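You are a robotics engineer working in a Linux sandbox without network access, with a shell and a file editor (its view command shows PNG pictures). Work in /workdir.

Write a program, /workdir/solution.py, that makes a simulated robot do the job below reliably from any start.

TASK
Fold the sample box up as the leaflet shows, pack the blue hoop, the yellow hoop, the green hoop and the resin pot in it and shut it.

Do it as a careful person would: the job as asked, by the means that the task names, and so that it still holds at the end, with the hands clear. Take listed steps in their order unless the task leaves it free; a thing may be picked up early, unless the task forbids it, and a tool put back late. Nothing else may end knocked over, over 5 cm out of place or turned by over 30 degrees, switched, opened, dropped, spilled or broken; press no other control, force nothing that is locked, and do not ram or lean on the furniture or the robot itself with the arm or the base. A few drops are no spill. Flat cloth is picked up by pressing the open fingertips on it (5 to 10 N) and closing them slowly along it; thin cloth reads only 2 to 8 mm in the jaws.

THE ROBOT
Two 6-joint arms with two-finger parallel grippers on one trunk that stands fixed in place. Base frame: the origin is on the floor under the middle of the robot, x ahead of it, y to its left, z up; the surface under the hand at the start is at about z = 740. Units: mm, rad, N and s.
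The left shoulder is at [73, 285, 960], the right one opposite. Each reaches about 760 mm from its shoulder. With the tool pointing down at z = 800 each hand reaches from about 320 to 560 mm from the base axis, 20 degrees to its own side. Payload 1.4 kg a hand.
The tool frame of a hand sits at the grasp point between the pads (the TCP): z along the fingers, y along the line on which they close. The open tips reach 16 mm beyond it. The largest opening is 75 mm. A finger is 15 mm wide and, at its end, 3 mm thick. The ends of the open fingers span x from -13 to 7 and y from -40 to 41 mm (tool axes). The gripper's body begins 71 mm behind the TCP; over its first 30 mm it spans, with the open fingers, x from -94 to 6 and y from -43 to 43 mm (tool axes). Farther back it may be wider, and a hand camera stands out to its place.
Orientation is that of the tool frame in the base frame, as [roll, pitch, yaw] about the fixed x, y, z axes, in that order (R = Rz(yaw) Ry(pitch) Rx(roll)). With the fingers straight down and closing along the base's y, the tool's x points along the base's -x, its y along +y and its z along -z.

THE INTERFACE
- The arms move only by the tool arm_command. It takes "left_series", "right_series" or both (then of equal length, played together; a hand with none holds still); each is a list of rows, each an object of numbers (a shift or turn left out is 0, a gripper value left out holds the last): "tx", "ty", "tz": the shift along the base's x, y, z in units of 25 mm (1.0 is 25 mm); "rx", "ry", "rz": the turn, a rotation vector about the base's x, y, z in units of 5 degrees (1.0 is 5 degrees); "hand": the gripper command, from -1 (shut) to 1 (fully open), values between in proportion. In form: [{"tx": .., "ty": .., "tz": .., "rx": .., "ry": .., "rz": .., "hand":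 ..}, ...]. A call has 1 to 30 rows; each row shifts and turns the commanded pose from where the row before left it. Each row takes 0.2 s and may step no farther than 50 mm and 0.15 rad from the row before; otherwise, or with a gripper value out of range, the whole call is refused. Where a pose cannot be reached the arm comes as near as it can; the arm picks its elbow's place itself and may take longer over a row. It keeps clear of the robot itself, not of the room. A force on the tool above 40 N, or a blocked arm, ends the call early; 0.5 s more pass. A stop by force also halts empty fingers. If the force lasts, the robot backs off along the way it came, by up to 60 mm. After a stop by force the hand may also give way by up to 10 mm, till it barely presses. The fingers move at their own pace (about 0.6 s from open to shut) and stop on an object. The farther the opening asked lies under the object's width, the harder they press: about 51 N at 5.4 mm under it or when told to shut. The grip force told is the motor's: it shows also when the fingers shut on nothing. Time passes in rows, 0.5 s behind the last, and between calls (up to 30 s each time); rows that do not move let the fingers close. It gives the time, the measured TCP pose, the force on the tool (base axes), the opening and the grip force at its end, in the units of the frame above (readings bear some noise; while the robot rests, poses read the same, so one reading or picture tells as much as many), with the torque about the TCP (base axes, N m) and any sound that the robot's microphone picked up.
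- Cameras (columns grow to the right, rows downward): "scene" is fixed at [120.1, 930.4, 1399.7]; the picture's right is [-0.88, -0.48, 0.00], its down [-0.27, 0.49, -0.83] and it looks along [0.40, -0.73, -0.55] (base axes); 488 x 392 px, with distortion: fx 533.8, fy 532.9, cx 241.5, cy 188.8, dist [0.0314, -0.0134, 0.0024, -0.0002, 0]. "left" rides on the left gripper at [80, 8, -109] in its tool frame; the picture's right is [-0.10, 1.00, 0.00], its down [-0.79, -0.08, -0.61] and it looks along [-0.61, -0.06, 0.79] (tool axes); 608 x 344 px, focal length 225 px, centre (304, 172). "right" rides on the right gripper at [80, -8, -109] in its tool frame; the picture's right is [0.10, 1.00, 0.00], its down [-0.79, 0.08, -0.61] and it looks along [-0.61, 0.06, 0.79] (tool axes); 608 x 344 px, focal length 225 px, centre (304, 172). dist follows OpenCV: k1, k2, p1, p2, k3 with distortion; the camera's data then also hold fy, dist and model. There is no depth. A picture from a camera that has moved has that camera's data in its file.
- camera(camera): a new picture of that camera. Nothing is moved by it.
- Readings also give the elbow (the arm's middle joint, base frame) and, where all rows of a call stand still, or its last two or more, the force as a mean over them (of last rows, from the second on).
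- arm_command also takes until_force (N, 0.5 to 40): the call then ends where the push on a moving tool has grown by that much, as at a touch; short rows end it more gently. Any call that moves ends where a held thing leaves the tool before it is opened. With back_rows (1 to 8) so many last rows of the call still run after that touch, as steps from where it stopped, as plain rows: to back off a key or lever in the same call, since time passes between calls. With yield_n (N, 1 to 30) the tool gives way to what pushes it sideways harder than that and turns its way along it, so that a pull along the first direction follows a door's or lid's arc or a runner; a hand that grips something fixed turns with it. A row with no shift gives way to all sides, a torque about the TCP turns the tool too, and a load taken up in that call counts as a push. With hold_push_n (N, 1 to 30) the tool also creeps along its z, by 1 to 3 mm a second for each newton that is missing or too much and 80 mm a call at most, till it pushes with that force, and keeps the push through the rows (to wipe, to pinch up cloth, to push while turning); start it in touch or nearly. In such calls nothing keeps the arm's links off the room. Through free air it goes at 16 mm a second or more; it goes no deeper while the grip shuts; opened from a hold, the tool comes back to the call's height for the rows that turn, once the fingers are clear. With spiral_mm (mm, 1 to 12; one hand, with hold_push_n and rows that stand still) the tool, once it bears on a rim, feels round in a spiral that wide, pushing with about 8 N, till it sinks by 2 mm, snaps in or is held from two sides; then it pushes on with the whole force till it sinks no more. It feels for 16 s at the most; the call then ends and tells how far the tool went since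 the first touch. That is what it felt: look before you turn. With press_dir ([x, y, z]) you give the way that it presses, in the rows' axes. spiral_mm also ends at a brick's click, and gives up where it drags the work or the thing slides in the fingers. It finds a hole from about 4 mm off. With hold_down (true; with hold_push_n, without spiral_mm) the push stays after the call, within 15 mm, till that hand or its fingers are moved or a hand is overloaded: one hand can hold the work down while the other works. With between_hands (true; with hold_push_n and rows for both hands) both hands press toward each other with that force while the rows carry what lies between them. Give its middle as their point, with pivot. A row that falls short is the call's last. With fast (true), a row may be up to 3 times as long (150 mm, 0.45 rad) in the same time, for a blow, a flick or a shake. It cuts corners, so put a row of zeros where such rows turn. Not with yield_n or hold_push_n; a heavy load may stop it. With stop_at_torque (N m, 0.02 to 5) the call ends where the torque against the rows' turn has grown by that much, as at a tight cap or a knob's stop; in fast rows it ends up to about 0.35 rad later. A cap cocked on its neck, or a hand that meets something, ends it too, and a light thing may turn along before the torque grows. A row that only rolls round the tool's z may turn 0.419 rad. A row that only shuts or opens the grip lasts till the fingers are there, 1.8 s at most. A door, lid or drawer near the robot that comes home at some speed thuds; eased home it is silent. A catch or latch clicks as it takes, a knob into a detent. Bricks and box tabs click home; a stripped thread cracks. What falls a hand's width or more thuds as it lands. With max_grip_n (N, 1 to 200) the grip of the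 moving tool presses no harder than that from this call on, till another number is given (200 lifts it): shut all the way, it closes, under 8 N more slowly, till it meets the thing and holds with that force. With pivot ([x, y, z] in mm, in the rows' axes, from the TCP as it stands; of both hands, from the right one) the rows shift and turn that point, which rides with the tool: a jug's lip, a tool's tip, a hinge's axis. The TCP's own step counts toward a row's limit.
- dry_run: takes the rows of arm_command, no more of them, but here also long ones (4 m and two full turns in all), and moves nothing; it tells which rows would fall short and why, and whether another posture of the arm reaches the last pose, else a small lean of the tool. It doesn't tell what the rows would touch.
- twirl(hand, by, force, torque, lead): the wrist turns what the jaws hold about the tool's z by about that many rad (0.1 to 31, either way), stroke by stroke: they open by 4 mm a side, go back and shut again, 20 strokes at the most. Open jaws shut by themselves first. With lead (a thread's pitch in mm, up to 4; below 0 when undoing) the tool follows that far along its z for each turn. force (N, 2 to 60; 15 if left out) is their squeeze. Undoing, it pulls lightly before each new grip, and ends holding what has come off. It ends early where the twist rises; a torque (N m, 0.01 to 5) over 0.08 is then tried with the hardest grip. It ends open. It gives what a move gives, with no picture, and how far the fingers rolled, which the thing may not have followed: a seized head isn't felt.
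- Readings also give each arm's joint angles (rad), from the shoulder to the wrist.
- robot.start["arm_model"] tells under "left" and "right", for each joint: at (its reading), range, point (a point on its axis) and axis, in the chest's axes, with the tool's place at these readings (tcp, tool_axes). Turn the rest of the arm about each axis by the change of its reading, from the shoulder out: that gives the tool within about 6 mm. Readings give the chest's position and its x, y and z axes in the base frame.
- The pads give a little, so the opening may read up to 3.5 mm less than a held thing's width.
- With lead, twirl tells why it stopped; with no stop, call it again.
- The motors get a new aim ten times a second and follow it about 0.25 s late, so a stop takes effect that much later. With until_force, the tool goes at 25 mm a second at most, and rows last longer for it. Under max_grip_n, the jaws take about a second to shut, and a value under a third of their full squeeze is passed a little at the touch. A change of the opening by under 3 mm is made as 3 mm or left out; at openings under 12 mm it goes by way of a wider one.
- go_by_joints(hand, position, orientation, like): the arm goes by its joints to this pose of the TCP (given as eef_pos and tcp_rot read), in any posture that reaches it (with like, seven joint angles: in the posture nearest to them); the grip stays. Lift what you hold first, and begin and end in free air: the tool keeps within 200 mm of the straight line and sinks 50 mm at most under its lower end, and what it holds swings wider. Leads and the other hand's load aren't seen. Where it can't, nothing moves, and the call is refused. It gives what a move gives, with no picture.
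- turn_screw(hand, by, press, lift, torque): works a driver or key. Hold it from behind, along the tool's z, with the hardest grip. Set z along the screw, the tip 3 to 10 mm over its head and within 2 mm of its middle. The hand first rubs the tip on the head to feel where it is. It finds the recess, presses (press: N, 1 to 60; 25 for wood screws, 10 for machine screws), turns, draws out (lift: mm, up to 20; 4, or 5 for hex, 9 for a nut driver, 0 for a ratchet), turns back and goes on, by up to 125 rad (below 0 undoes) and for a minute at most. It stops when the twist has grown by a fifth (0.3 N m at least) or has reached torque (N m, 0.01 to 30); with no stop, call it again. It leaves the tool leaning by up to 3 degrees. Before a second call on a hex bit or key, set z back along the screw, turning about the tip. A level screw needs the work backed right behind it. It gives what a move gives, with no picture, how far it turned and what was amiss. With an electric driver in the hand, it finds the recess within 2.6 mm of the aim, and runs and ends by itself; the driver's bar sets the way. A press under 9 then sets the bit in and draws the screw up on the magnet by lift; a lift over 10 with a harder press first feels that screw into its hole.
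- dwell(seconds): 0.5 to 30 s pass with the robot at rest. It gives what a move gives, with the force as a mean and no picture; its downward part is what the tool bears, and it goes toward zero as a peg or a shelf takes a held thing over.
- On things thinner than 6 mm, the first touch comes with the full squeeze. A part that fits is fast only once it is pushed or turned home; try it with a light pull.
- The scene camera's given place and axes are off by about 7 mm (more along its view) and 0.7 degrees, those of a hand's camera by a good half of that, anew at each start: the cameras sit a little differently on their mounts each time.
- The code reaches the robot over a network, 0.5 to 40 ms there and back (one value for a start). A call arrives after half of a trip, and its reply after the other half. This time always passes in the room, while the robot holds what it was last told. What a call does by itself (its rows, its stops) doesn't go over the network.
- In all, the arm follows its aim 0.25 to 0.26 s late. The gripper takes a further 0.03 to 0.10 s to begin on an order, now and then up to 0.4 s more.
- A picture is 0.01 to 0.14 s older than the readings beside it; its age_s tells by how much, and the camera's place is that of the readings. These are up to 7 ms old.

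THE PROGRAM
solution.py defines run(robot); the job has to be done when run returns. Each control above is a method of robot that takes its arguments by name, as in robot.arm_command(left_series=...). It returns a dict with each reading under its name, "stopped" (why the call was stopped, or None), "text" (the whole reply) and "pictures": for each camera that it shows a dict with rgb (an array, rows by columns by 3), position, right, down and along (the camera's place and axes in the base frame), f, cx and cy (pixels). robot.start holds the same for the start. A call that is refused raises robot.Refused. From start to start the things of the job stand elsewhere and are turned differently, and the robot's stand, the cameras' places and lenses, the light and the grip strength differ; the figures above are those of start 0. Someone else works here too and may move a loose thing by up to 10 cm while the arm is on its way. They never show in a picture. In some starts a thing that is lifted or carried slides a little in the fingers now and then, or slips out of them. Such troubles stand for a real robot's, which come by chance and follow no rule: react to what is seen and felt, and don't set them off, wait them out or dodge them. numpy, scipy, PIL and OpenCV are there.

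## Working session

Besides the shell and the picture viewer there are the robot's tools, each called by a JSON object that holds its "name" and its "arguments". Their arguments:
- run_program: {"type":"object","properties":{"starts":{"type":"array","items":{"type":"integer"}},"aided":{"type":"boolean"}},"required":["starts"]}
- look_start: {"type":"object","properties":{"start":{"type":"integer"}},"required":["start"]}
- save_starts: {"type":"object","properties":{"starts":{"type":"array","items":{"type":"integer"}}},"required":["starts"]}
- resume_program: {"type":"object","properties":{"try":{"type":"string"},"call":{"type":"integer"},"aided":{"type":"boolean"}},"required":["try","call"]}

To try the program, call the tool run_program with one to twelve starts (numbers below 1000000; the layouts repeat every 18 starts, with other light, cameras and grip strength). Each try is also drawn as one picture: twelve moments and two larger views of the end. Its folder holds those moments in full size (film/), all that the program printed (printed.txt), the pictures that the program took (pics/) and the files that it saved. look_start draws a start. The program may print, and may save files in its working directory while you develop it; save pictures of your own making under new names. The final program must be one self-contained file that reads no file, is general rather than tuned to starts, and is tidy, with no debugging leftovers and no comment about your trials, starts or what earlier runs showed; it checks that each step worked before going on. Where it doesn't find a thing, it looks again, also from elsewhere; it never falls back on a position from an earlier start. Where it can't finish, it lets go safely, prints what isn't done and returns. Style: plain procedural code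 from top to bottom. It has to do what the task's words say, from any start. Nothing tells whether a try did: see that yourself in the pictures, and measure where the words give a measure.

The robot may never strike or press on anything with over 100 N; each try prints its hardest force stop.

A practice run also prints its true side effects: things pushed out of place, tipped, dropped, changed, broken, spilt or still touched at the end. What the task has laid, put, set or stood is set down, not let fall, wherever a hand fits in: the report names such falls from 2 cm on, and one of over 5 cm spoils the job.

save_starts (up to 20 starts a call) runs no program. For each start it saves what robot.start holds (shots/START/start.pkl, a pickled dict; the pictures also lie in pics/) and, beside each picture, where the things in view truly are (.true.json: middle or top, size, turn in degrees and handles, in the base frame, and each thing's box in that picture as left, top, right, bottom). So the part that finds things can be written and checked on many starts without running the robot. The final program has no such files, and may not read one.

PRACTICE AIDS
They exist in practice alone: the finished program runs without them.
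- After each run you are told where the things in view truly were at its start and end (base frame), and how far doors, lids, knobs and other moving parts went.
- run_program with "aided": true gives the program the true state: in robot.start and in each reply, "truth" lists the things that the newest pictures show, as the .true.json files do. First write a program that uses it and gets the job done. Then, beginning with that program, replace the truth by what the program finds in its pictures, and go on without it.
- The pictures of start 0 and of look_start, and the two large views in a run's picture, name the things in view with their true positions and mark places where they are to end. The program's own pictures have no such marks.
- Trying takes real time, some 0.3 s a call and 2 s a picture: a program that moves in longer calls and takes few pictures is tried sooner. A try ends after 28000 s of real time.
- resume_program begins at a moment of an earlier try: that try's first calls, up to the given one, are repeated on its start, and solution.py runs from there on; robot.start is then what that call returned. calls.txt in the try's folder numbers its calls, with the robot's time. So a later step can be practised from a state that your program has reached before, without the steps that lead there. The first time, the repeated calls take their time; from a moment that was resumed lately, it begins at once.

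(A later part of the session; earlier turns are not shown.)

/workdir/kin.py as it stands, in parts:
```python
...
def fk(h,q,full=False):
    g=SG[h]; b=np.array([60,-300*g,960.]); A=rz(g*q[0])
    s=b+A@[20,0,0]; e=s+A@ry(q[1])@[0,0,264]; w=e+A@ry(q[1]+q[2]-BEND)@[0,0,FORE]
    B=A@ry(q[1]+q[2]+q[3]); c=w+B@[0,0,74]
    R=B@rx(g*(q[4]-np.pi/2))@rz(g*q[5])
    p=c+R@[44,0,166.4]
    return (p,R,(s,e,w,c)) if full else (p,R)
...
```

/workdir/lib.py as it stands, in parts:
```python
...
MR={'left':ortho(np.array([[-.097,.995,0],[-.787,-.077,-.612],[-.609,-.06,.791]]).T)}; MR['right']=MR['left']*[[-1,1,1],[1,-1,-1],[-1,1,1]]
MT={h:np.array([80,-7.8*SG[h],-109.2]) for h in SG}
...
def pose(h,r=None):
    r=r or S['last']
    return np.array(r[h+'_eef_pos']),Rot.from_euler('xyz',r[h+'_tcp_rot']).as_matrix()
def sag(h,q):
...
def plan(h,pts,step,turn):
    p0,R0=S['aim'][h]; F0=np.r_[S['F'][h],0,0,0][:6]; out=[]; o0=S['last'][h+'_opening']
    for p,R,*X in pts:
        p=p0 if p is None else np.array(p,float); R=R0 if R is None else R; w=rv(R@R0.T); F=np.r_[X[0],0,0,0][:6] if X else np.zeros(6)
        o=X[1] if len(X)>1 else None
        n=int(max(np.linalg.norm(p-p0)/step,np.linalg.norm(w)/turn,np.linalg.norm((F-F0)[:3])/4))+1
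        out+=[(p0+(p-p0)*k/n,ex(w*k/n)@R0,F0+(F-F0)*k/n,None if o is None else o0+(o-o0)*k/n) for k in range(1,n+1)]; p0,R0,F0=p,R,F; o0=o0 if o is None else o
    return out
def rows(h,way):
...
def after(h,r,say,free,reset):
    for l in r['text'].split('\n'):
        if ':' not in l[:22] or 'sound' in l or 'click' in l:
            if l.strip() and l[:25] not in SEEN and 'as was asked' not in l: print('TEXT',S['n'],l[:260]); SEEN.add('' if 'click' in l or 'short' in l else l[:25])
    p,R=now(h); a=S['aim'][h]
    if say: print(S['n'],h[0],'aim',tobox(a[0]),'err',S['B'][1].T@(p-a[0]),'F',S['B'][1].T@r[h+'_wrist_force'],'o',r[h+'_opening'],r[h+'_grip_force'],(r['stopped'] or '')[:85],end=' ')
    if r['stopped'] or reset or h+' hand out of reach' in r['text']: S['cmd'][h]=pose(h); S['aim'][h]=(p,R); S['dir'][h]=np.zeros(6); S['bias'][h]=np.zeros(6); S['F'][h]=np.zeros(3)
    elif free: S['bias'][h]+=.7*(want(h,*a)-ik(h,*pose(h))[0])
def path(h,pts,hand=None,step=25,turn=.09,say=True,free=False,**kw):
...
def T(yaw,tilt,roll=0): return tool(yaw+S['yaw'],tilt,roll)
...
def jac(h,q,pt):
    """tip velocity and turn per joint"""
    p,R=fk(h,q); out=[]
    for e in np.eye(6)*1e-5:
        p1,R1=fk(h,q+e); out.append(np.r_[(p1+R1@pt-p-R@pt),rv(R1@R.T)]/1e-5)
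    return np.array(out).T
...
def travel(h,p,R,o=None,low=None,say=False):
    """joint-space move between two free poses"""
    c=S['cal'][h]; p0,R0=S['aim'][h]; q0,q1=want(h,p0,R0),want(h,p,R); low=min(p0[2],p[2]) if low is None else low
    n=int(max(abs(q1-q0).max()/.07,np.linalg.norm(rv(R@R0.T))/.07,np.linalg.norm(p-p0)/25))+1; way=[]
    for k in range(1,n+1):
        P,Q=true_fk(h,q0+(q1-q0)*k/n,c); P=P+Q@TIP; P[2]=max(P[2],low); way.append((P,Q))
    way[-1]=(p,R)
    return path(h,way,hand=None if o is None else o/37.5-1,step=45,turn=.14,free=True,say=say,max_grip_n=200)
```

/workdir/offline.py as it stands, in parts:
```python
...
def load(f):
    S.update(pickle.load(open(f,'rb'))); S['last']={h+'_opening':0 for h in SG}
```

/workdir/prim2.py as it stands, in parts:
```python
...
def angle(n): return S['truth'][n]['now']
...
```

View /workdir/start0/pics/000_scene.png

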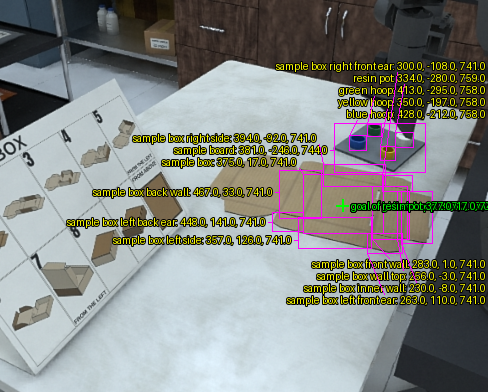

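View /workdir/shots/0/pics/000_left.png

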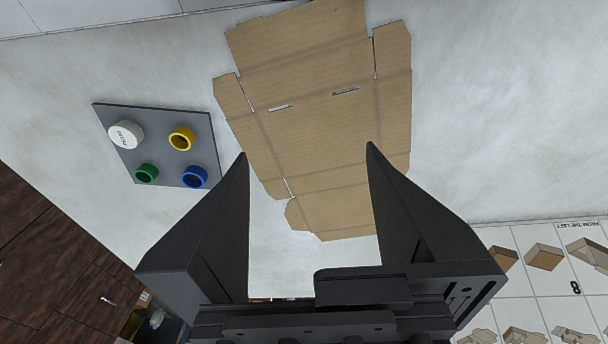

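```bash
mkdir -p /workdir/src /workdir/old && cd /workdir && cat > src/p1.py <<'EOF'
"""Folds a mailer box from its flat blank, packs three hoops and a pot in it and shuts it.

Lengths are in mm, forces in N, joint angles in rad and all other angles in degrees. The hands' ways are
given in the box's frame: its origin lies on the table under the middle of the box's floor, u points from
the front wall to the lid, v to the left and z up. A waypoint is (fingertip, tool axes[, push[, opening]]).
"""
import itertools
import re

import cv2
import numpy as np
from scipy.ndimage import map_coordinates
from scipy.optimize import least_squares
from scipy.spatial.distance import cdist
from scipy.spatial.transform import Rotation

DEG = np.pi / 180
U, V, UP = np.eye(3)
ZERO = np.zeros(3)
DOWN = np.diag([-1., 1, -1])
TABLE = 740
HANDS = ('left', 'right')
OTHER = {'left': 'right', 'right': 'left'}
SIDE = {'left': 1, 'right': -1}

state = {}


# ---------------------------------------------------------------- geometry

def vec(*values):
    return np.array(values, float)


def unit(vector):
    return vector / np.linalg.norm(vector, axis=-1, keepdims=True)


def sin(angle):
    return np.sin(angle * DEG)


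def cos(angle):
    return np.cos(angle * DEG)


def lean(component):
    """The angle between a unit vector and the plane from which it has this component."""
    return abs(np.arcsin(np.clip(component, -1, 1))) / DEG


def spin(vector):
    """The rotation matrix of a rotation vector in degrees."""
    return Rotation.from_rotvec(vector * DEG).as_matrix()


def spin_of(matrix):
    return Rotation.from_matrix(matrix).as_rotvec() / DEG


def ray(out, angle):
    """The level direction out, raised by the angle."""
    return out * cos(angle) + UP * sin(angle)


def axes_of(closing, along=-UP):
    """Tool axes with the fingers along one direction and closing along another."""
    return np.array([np.cross(closing, along), closing, along]).T


# ---------------------------------------------------------------- the arms

LOW = vec(-2.583, -1.536, .035, -1.536, .035, -2.059)
HIGH = vec(3.019, 2.059, 3.054, 1.536, 3.107, 2.059)
LINKS = vec(20, 264, np.hypot(245, 60), 74)
BEND = np.arctan2(60, 245)
CUFF_TO_TCP = vec(44, 0, 166.4)
TIP = vec(2.5, 0, 16)
JOINT_LAG = vec(.03, .25, .17, .72, .75, .65) * DEG
JOINT_STIFFNESS = vec(250, 250, 220, 18, 14, 9) * 1000
CAMERA_PLACE = {hand: vec(80, 7.8 * SIDE[hand], -109.2) for hand in HANDS}
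CAMERA_AXES = {hand: spin(spin_of(vec((-.097 * s, -.787, -.609), (.995, -.077 * s, -.06 * s), (0, -.612, .791))))
               for hand, s in SIDE.items()}


def arm_points(hand, q):
    """Shoulder, elbow, wrist and cuff for joint angles of shape (..., 6)."""
    pitch = np.cumsum(q[..., :4] * vec(0, 1, 1, 1), -1) + vec(np.pi / 2, 0, -BEND, 0)
    out, up = np.cumsum(LINKS * np.sin(pitch), -1), np.cumsum(LINKS * np.cos(pitch), -1)
    yaw = -SIDE[hand] * q[..., :1]
    return np.stack([60 + out * np.cos(yaw), 300 * SIDE[hand] + out * np.sin(yaw), 960 + up], -1)


def forward(hand, q):
    """The TCP's pose for these joint angles."""
    s = -SIDE[hand]
    cuff = Rotation.from_euler('ZYX', np.stack([s * q[..., 0], q[..., 1:4].sum(-1), s * (q[..., 4] - np.pi / 2)], -1))
    axes = (cuff * Rotation.from_rotvec(s * q[..., 5:] * UP)).as_matrix()
    return arm_points(hand, q)[..., 3, :] + axes @ CUFF_TO_TCP, axes


def inverse(hand, tcp, axes):
    """The joint angles for poses of the TCP."""
    s = -SIDE[hand]
    cuff = tcp - axes @ CUFF_TO_TCP - vec(60, -300 * s, 960)
    yaw = np.arctan2(cuff[..., 1], cuff[..., 0])
    ahead = np.cos(yaw)[..., None] * axes[..., 0, :] + np.sin(yaw)[..., None] * axes[..., 1, :]
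    aside = np.cos(yaw)[..., None] * axes[..., 1, :] - np.sin(yaw)[..., None] * axes[..., 0, :]
    pitch = np.arctan2(ahead[..., 2], axes[..., 2, 2]) % (2 * np.pi)
    swing = -np.arcsin(np.clip(aside[..., 2], -1, 1))
    along = np.sin(pitch) * ahead[..., 0] + np.cos(pitch) * axes[..., 2, 0]
    roll = np.arctan2(np.cos(swing) * aside[..., 0] + np.sin(swing) * along,
                      np.cos(pitch) * ahead[..., 0] - np.sin(pitch) * axes[..., 2, 0])
    out = np.hypot(cuff[..., 0], cuff[..., 1]) - LINKS[0] - LINKS[3] * np.sin(pitch)
    up = cuff[..., 2] - LINKS[3] * np.cos(pitch)
    upper, fore = LINKS[1:3]
    elbow = np.arccos(np.clip((out ** 2 + up ** 2 - upper ** 2 - fore ** 2) / (2 * upper * fore), -1, 1))
    shoulder = np.arctan2(out, up) - np.arctan2(fore * np.sin(elbow), upper + fore * np.cos(elbow))
    return np.stack([s * yaw, shoulder, elbow + BEND, pitch - shoulder - elbow - BEND, np.pi / 2 + s * swing,
                     s * roll], -1)


def sag(q):
    """How far gravity bends the joints beyond their readings."""
    fore, pitch = q[1] + q[2] - BEND, q[1:4].sum()
    return DEG * vec(0, 0, -.7 * np.sin(fore), .75 * np.sin(pitch) * np.sin(q[4]), .3 * np.cos(pitch) * np.cos(q[4]), 0)


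def true_tool(hand, q, errors):
    """Where the TCP truly is. The errors are those of the joints (6), the base (3) and the camera's mount (6)."""
    tcp, axes = forward(hand, q + errors[:6] * DEG + sag(q))
    return tcp + errors[6:9], axes


def true_camera(hand, q, errors):
    tcp, axes = true_tool(hand, q, errors)
    return tcp + axes @ (CAMERA_PLACE[hand] + errors[12:]), axes @ spin(errors[9:12]) @ CAMERA_AXES[hand]


def joints_for(hand, tip, axes):
    """The joint readings at which the fingertip truly has this pose in the base frame."""
    errors = state['errors'][hand]
    q = inverse(hand, tip - axes @ TIP - errors[6:9], axes) - errors[:6] * DEG
    return q - sag(q - sag(q))


def joint_torques(hand, q, push):
    """The joint torques with which the fingertip exerts this force and torque."""
    tcp, axes = forward(hand, q + np.vstack([np.zeros(6), np.eye(6) * 1e-5]))
    tip = tcp + axes @ TIP
    return np.c_[tip[1:] - tip[0], spin_of(axes[1:] @ axes[0].T) * DEG] @ push / 1e-5


# ---------------------------------------------------------------- moving

def to_base(point, axes):
    origin, frame = state['box']
    return origin + frame @ point, frame @ axes


def to_box(point, axes):
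    origin, frame = state['box']
    return (point - origin) @ frame, frame.T @ axes


def reading(hand):
    reply = state['reply']
    return vec(*reply[hand + '_eef_pos']), Rotation.from_euler('xyz', reply[hand + '_tcp_rot']).as_matrix()


def opening_of(hand):
    return state['reply'][hand + '_opening']


def measured(hand):
    """The fingertip's true pose in the base frame."""
    tcp, axes = true_tool(hand, inverse(hand, *reading(hand)), state['errors'][hand])
    return tcp + axes @ TIP, axes


def where(hand):
    return to_box(*measured(hand))


def aim_of(hand):
    return to_box(*state[hand]['aim'])


def restart(hand):
    """Takes the measured pose as the commanded one, as the robot does after a stop."""
    state[hand] = {'command': reading(hand), 'aim': measured(hand), 'push': np.zeros(6), 'lag': np.zeros(6),
                   'bias': np.zeros(6)}


def command(**arguments):
    reply = state['reply'] = state['robot'].arm_command(**arguments)
    state['clicks'] += sum(line.count('click') for line in reply['text'].split('\n') if 'heard' in line)
    return reply


def gripper_value(opening):
    return float(np.clip(opening / 37.5 - 1, -1, 1))


def grip(hand, opening, force=200):
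    """Opens or shuts the fingers and gives the opening they come to."""
    command(**{hand + '_series': [{'hand': gripper_value(opening)}]}, max_grip_n=force)
    return opening_of(hand)


def subdivide(hand, way, step, turn):
    """Cuts a way into small steps in the base frame."""
    (tip, axes), push, opening = state[hand]['aim'], state[hand]['push'], opening_of(hand)
    steps = []
    for point in way:
        new_tip, new_axes = to_base(*point[:2])
        new_push = np.r_[point[2] if len(point) > 2 else ZERO, ZERO][:6]
        new_push = (new_push.reshape(2, 3) @ state['box'][1].T).ravel()
        new_opening = point[3] if len(point) > 3 else opening
        twist = spin_of(new_axes @ axes.T)
        count = 1 + int(max(np.linalg.norm(new_tip - tip) / step, np.linalg.norm(twist) / turn,
                            np.linalg.norm((new_push - push)[:3]) / 4))
        for k in np.arange(1, count + 1) / count:
            steps.append((tip + (new_tip - tip) * k, spin(twist * k) @ axes, push + (new_push - push) * k,
                          opening + (new_opening - opening) * k if len(point) > 3 else None))
        tip, axes, push, opening = new_tip, new_axes, new_push, new_opening
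    return steps


def row_for(hand, tip, axes, push, opening):
    """The next row. It leads the soft joints by their friction and by what the push bends them."""
    arm = state[hand]
    q = joints_for(hand, tip, axes)
    arm['lag'] = np.clip(arm['lag'] + (q - joints_for(hand, *arm['aim'])) / (.25 * DEG), -1, 1)
    q = q + JOINT_LAG * arm['lag'] + arm['bias'] + joint_torques(hand, q, push) / JOINT_STIFFNESS
    tcp, turned = forward(hand, np.clip(q, LOW + vec(0, 0, BEND, 0, 0, 0) + .005, HIGH - .005))
    shift, twist = tcp - arm['command'][0], spin_of(turned @ arm['command'][1].T)
    scale = 1 / max(1, np.linalg.norm(shift) / 49, np.linalg.norm(twist) / 8.4)
    arm.update(command=(arm['command'][0] + shift * scale, spin(twist * scale) @ arm['command'][1]),
               aim=(tip, axes), push=push)
    row = dict(zip(('tx', 'ty', 'tz', 'rx', 'ry', 'rz'), map(float, np.r_[shift / 25, twist / 5] * scale)))
    return row if opening is None else dict(row, hand=gripper_value(opening))


def drive(ways, step=25, turn=5.2, opening=None, settle=False, **options):
    """Moves one hand or both along their ways and tells whether they got to the end.

    An opening is asked for in the first row. With settle the way ends in free air, and what the joints fall
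    short there is made up for from then on.
    """
    steps = {hand: subdivide(hand, way, step, turn) for hand, way in ways.items()}
    count, done = max(map(len, steps.values())), 0
    while done < count:
        series = {}
        for hand in ways:
            points = (steps[hand] + steps[hand][-1:] * count)[done:min(count, done + 30)]
            series[hand + '_series'] = rows = [row_for(hand, *point) for point in points]
            if opening is not None and not done:
                rows[0]['hand'] = gripper_value(opening)
        reply = command(**series, **options)
        stop = reply['stopped'] or ''
        short = [hand for hand in ways if hand + ' hand out of reach' in reply['text']]
        for hand in HANDS:
            if stop and (hand in ways or hand + ' hand' in stop) or hand in short:
                restart(hand)
        released = re.search(r'row (\d+).*left the tool', stop)
        if short or stop and not released:
            return False
        done += max(1, int(released[1])) if released else 30
    if settle:
        for hand in ways:
            state[hand]['bias'] += .7 * (joints_for(hand, *state[hand]['aim']) - inverse(hand, *reading(hand)))
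    return True


def go(hand, way, **options):
    return drive({hand: way}, **options)


def travel(hand, tip, axes, opening=None):
    """Goes by the joints to a pose in free air, with the fingertip never under the lower end of its way."""
    start, goal = state[hand]['aim'], to_base(tip, axes)
    first, last = joints_for(hand, *start), joints_for(hand, *goal)
    count = 1 + int(max(abs(last - first).max() / .11, np.linalg.norm(spin_of(goal[1] @ start[1].T)) / 6.5,
                        np.linalg.norm(goal[0] - start[0]) / 35))
    way = []
    for k in np.arange(1, count) / count:
        tcp, turned = true_tool(hand, first + (last - first) * k, state['errors'][hand])
        point = np.maximum(tcp + turned @ TIP, vec(-np.inf, -np.inf, min(start[0][2], goal[0][2])))
        way.append(to_box(point, turned))
    options = {} if opening is None else {'opening': opening, 'max_grip_n': 200}
    return go(hand, way + [(tip, axes)], step=45, turn=8, settle=True, **options)


def rise(hand, height):
    tip, axes = aim_of(hand)
    if tip[2] < height - 10:
        go(hand, [(vec(tip[0], tip[1], height), axes)])


def hover(hand, tip, axes, opening=None, height=75):
    """Brings the hand over a pose, above the walls of the box."""
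    rise(hand, height)
    return travel(hand, vec(tip[0], tip[1], height), axes, opening)


def park(hand):
    """Takes the hand out of the other's way."""
    place = vec(300, 330 * SIDE[hand], 930)
    if np.linalg.norm(state[hand]['aim'][0] - place) > 30:
        rise(hand, 110)
        travel(hand, *to_box(place, DOWN))


def touch(hand, tip, axes):
    """Lowers the fingertip until it meets something and gives how far above this pose that was."""
    go(hand, [(tip + UP * 8, axes)], step=15, settle=True)
    go(hand, [(tip - UP * 6, axes)], step=3, until_force=3)
    return where(hand)[0][2] - tip[2]


def let_go(hand, height=75):
    """Takes a pressing fingertip off, straight up from where it has got to."""
    tip, axes = where(hand)
    go(hand, [(tip + UP * 5, axes), (vec(tip[0], tip[1], height), axes)], step=15)


# ---------------------------------------------------------------- choosing a way

TIP_CORNERS = vec((-4.5, -2, 0), (-4.5, 2, 0), (4, -2, 0), (4, 2, 0))
STIFF_LINE = unit(CUFF_TO_TCP + TIP)
ATTITUDES = np.array([spin(vec(sin(way), -cos(way), 0) * tilt) @ spin(UP * roll) @ DOWN
                      for tilt in range(0, 61, 5)
                      for way in np.linspace(0, 360, max(1, int(sin(tilt) * 72)), endpoint=False)
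                      for roll in range(0, 360, 10)])


def overhang(axes, direction):
    """How far the end of the shut fingers stands out from the fingertip in this direction."""
    return (TIP_CORNERS @ axes.T @ direction).max()


def hand_spheres(opening):
    """Spheres (x, y, z, radius) that fill the fingers, the gripper and its camera, from the fingertip."""
    spheres = []
    for back in (8, 18, 30, 44, 58, 72, 87):
        radius = 1 + .1 * back
        spheres += [(x, s * (opening / 2 + radius), 16 - back, radius) for s in (1, -1)
                    for x in np.linspace(6.5 - radius, radius - 2 - .95 * back, 2 + back // 22)]
    spheres += [(x, y, -88, 18) for x in (-78, -44, -10) for y in (-36, 0, 36)]
    spheres += [(-44, 0, -120, 36), (-44, 0, -166, 36), (80, 0, -109, 22), (50, 0, -115, 12), (22, 0, -118, 12)]
    return vec(*spheres) - np.r_[TIP, 0]


def postures(hand, tips, axes, opening=None):
    """For poses in the box's frame: how far the joints are from their limits, or the arm's spheres."""
    (origin, frame), errors = state['box'], state['errors'][hand]
    tips, axes = origin + tips @ frame.T, frame @ axes
    q = inverse(hand, tips - axes @ TIP - errors[6:9], axes) - errors[:6] * DEG
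    if opening is None:
        return np.minimum(np.minimum(q - LOW, HIGH - q).min(-1), (q[..., 2] - BEND) / 2 - .1)
    shape, joints = hand_spheres(opening), arm_points(hand, q) + errors[6:9]
    share = np.maximum(0, 1 - abs(np.r_[0:1:.2, 1:2:1 / 6, 2, 2.5][:, None] - np.arange(4)))
    centres = np.concatenate([tips[..., None, :] + shape[:, :3] @ axes.swapaxes(-1, -2), share @ joints], -2)
    radii = np.r_[shape[:, 3], [38] * len(share)]
    return np.concatenate([centres, np.broadcast_to(radii[:, None], centres.shape[:-1] + (1,))], -1)


def room_taken(hand, way, opening=0):
    """The spheres that the arm fills along a way."""
    return postures(hand, vec(*[p[0] for p in way]), vec(*[p[1] for p in way]), opening).reshape(-1, 4)


def cheapest(hand, tips, axes, costs, avoid=None, opening=0, margin=.15, room=15):
    """Of n ways, as tips (n, k, 3) and axes (n, k, 3, 3), the cheapest: its cost and its index.

    Coming near a joint limit, the table, the robot's stand or the spheres to avoid adds to the cost.
    """
    shape = (len(costs), max(tips.shape[-2], axes.shape[-3]), 3)
    tips, axes = np.broadcast_to(tips, shape), np.broadcast_to(axes, shape + (3,))
    spare = postures(hand, tips, axes).min(1)
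    costs = costs + 300 * np.maximum(0, margin - spare) + 1000 * (spare < 0)
    best = (np.inf, 0)
    for some in np.array_split(np.argsort(costs)[:3000], 1 + min(len(costs), 3000) // 40):
        if costs[some[0]] > best[0]:
            break
        spheres = postures(hand, tips[some], axes[some], opening).reshape(len(some), -1, 4)
        x, _, z, radius = spheres.transpose(2, 0, 1)
        gaps = np.minimum(z - TABLE, np.hypot(np.maximum(0, x - 156), np.maximum(0, z - 850)))
        gaps = np.where(radius > 9.9, gaps, np.inf)
        if avoid is not None:
            apart = cdist(spheres[..., :3].reshape(-1, 3), avoid[:, :3]) - avoid[:, 3]
            gaps = np.minimum(gaps, apart.min(1).reshape(gaps.shape))
        gaps = (gaps - radius).min(1)
        total = costs[some] + 2 * np.maximum(0, room - gaps) + 3 * np.maximum(0, 8 - gaps)
        best = min(best, (total.min(), some[total.argmin()]))
    return best


def choose(hands, options, make_way, cost, **limits):
    """Tries the hands with every combination of options; gives the best's cost, hand, options and way."""
    combinations = list(itertools.product(*options))
    ways = [make_way(*combination) for combination in combinations]
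    tips, axes = (vec(*[[point[i] for point in way] for way in ways]) for i in (0, 1))
    costs = vec(*[cost(*combination) for combination in combinations])
    (total, index), hand = min((cheapest(hand, tips, axes, costs, **limits), hand) for hand in hands)
    return total, hand, combinations[index], ways[index]
EOF
cat > /tmp/t.py <<'EOF'
import sys,time; sys.path.insert(0,'/workdir'); sys.path.insert(0,'/workdir/src')
t=time.time()
import p1 as b; print(time.time()-t, len(b.ATTITUDES))
import lib, kin, numpy as np
q=np.array([.3,.5,1.4,1.2,1.4,.7])
for h in b.HANDS:
    p,R=kin.fk(h,q); P,Q=b.forward(h,q); print(abs(p-P).max(),abs(R-Q).max(),abs(b.inverse(h,p,R)-q).max(),abs(b.CAMERA_AXES[h]-lib.MR[h]).max(),b.CAMERA_PLACE[h]-lib.MT[h])
    print(b.sag(q)-lib.sag(h,q), abs(b.joint_torques(h,q,np.arange(6.))-lib.jac(h,q,lib.TIP).T@np.arange(6.)).max())
    print(np.array(kin.fk(h,q,True)[2])-b.arm_points(h,q))
EOF
python3 /tmp/t.py
```

```text
0.7155017852783203 15768
1.1368683772161603e-13 2.220446049250313e-16 6.661338147750939e-16 4.440892098500626e-16 [0. 0. 0.]
[0. 0. 0. 0. 0. 0.] 7.713566674283356e-08
[[0. 0. 0.]
 [0. 0. 0.]
 [0. 0. 0.]
 [0. 0. 0.]]
1.1368683772161603e-13 2.220446049250313e-16 6.661338147750939e-16 4.579669976578771e-16 [0. 0. 0.]
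[0. 0. 0. 0. 0. 0.] 6.781715455872472e-08
[[ 0.  0.  0.]
 [ 0.  0.  0.]
 [ 0. -0.  0.]
 [ 0. -0.  0.]]
```

```bash
cd /workdir && cat > /tmp/t.py <<'EOF'
import sys,glob,pickle,numpy as np; sys.path.insert(0,'/workdir')
from dev import *
def stats(rgb):
    im=cv2.blur(rgb.astype('f4'),(3,3)); s=im.sum(2); c=(im[...,0]-im[...,2])/(s+30); m=im[...,2]>np.percentile(im[...,2],85)-1e-3
    t=np.median(c[m]); k=(c>t+.06)&(s>np.median(s[m])*.4)
    return f'{np.median(s[m])/3:.0f}/{t:.3f}/{np.median(c[k])-t:.3f}/{np.median(s[k])/np.median(s[m]):.2f}'
for d in ('004_start0','004_start14'):
    for h in 'lr': print(*[stats(pickle.load(open(f,'rb'))['rgb']) for f in sorted(glob.glob(f'runs/{d}/{h}*.pkl'))[::2]])
for i in range(18): print(i,*[stats(p['rgb']) for p in start(i)['pictures'].values()])
print({k:(v if k!='rgb' else v.shape) for k,v in start(0)['pictures']['scene'].items()}); print({k:(v if k!='rgb' else v.shape) for k,v in start(0)['pictures']['left'].items()})
EOF
python3 /tmp/t.py; grep -h "TEXT" runs/05*/printed.txt runs/06*/printed.txt runs/04*/printed.txt runs/02*/printed.txt | cut -c1-230 | sed 's/TEXT [0-9]* //' | sort | uniq | cut -c1-230 | awk '!s[substr($0,1,28)]++' | head -20
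```

```text
190/-0.016/0.120/0.59 184/-0.015/0.117/0.63 204/-0.016/0.117/0.65 191/-0.015/0.117/0.64 196/-0.011/0.113/0.61 197/-0.018/0.118/0.63 196/-0.015/0.116/0.65 182/-0.019/0.119/0.64
221/-0.019/0.119/0.65 205/-0.015/0.117/0.57 221/-0.020/0.120/0.63 229/-0.018/0.119/0.61 216/-0.014/0.114/0.66 210/-0.015/0.119/0.62 229/-0.021/0.121/0.62 230/-0.018/0.118/0.65
174/-0.024/0.118/0.60 168/-0.024/0.118/0.62 184/-0.024/0.118/0.61 172/-0.027/0.120/0.61 172/-0.023/0.117/0.60 179/-0.022/0.115/0.58 165/-0.027/0.120/0.59 166/-0.023/0.116/0.61
186/-0.006/0.115/0.62 193/-0.007/0.117/0.64 192/-0.007/0.116/0.66 188/-0.010/0.121/0.65 186/-0.011/0.122/0.61 182/-0.009/0.120/0.66 189/-0.008/0.118/0.63 200/-0.012/0.121/0.63
0 213/-0.032/0.117/0.61 191/-0.019/0.119/0.60 193/-0.019/0.119/0.60
1 246/-0.001/0.116/0.65 203/-0.014/0.117/0.67 215/-0.003/0.119/0.63
2 221/-0.003/0.116/0.62 232/-0.008/0.111/0.65 221/-0.013/0.115/0.64
3 193/-0.016/0.118/0.61 203/-0.003/0.115/0.64 208/-0.018/0.119/0.60
4 188/-0.017/0.123/0.55 204/-0.002/0.115/0.67 198/-0.016/0.121/0.56
5 241/0.017/0.122/0.60 243/0.003/0.117/0.65 246/0.011/0.121/0.62
6 222/0.011/0.237/0.56 224/-0.026/0.115/0.70 179/-0.004/0.117/0.59
7 217/-0.025/0.126/0.62 250/0.016/0.118/0.69 224/-0.013/0.115/0.62
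8 194/0.004/0.116/0.66 222/0.002/0.109/0.69 197/-0.027/0.117/0.63
9 201/0.015/0.120/0.60 194/0.025/0.119/0.63 176/0.033/0.120/0.58
10 200/-0.004/0.123/0.60 182/-0.004/0.119/0.61 203/0.002/0.121/0.58
11 215/0.030/0.117/0.57 186/0.028/0.118/0.65 242/0.018/0.118/0.61
12 189/-0.014/0.122/0.60 202/0.054/0.116/0.67 193/-0.003/0.119/0.61
13 191/-0.011/0.119/0.62 188/-0.017/0.118/0.62 214/-0.019/0.119/0.59
14 163/-0.007/0.118/0.61 182/-0.012/0.121/0.66 167/-0.027/0.118/0.61
15 194/0.006/0.117/0.59 187/0.019/0.120/0.68 132/0.016/0.121/0.58
16 236/-0.018/0.119/0.60 201/-0.022/0.111/0.72 181/-0.017/0.120/0.63
17 181/-0.007/0.129/0.58 193/-0.044/0.118/0.62 195/0.017/0.117/0.56
{'position': array([ 120.1,  930.4, 1399.7]), 'right': array([-0.8772, -0.4802,  0.    ]), 'down': array([-0.2662,  0.4863, -0.8322]), 'along': array([ 0.3996, -0.73  , -0.5544]), 'f': 533.8, 'cx': 241.5, 'cy': 188.8, 'fy': 532.9, 'dist': array([ 0.0314, -0.0134,  0.0024, -0.0002,  0.    ]), 'model': 'radial', 'age_s': 0.1, 'rgb': (392, 488, 3)}
{'position': array([ 193.5,   22.3, 1061. ]), 'right': array([ 0.1089,  0.994 , -0.0017]), 'down': array([ 0.7814, -0.0846,  0.6182]), 'along': array([ 0.6143, -0.0687, -0.786 ]), 'f': 225.0, 'cx': 304.0, 'cy': 172.0, 'age_s': 0.031, 'rgb': (344, 608, 3)}
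left hand out of reach, approached as far as the arm can: row 1 (row 1: the arm would meet the other arm; short by 12.0 mm and 0.087 rad)
left joints allow a turn about the tool's z of: [2.443, -1.745]
right hand out of reach, approached as far as the arm can: row 1 (row 1: the arm would meet the other arm; short by 17.0 mm and 0.0 rad)
right joints allow a turn about the tool's z of: [1.745, -1.222]
stopped in row 3 (left hand): the force on the tool passed its limit at 42 N (the readings are from after the stop); the commanded pose is now the measured one
stopped in row 3 (right hand): the force on the tool passed its limit at 43 N (the readings are from after the stop); the commanded pose is now the measured one
stopped in row 5 (left hand): the force on the tool changed by as much as was asked; the commanded pose now lies on the row's line, as far along as the tool got
stopped in row 7 (right hand): the force on the tool passed its limit at 44 N (the readings are from after the stop); the commanded pose is now the measured one
```

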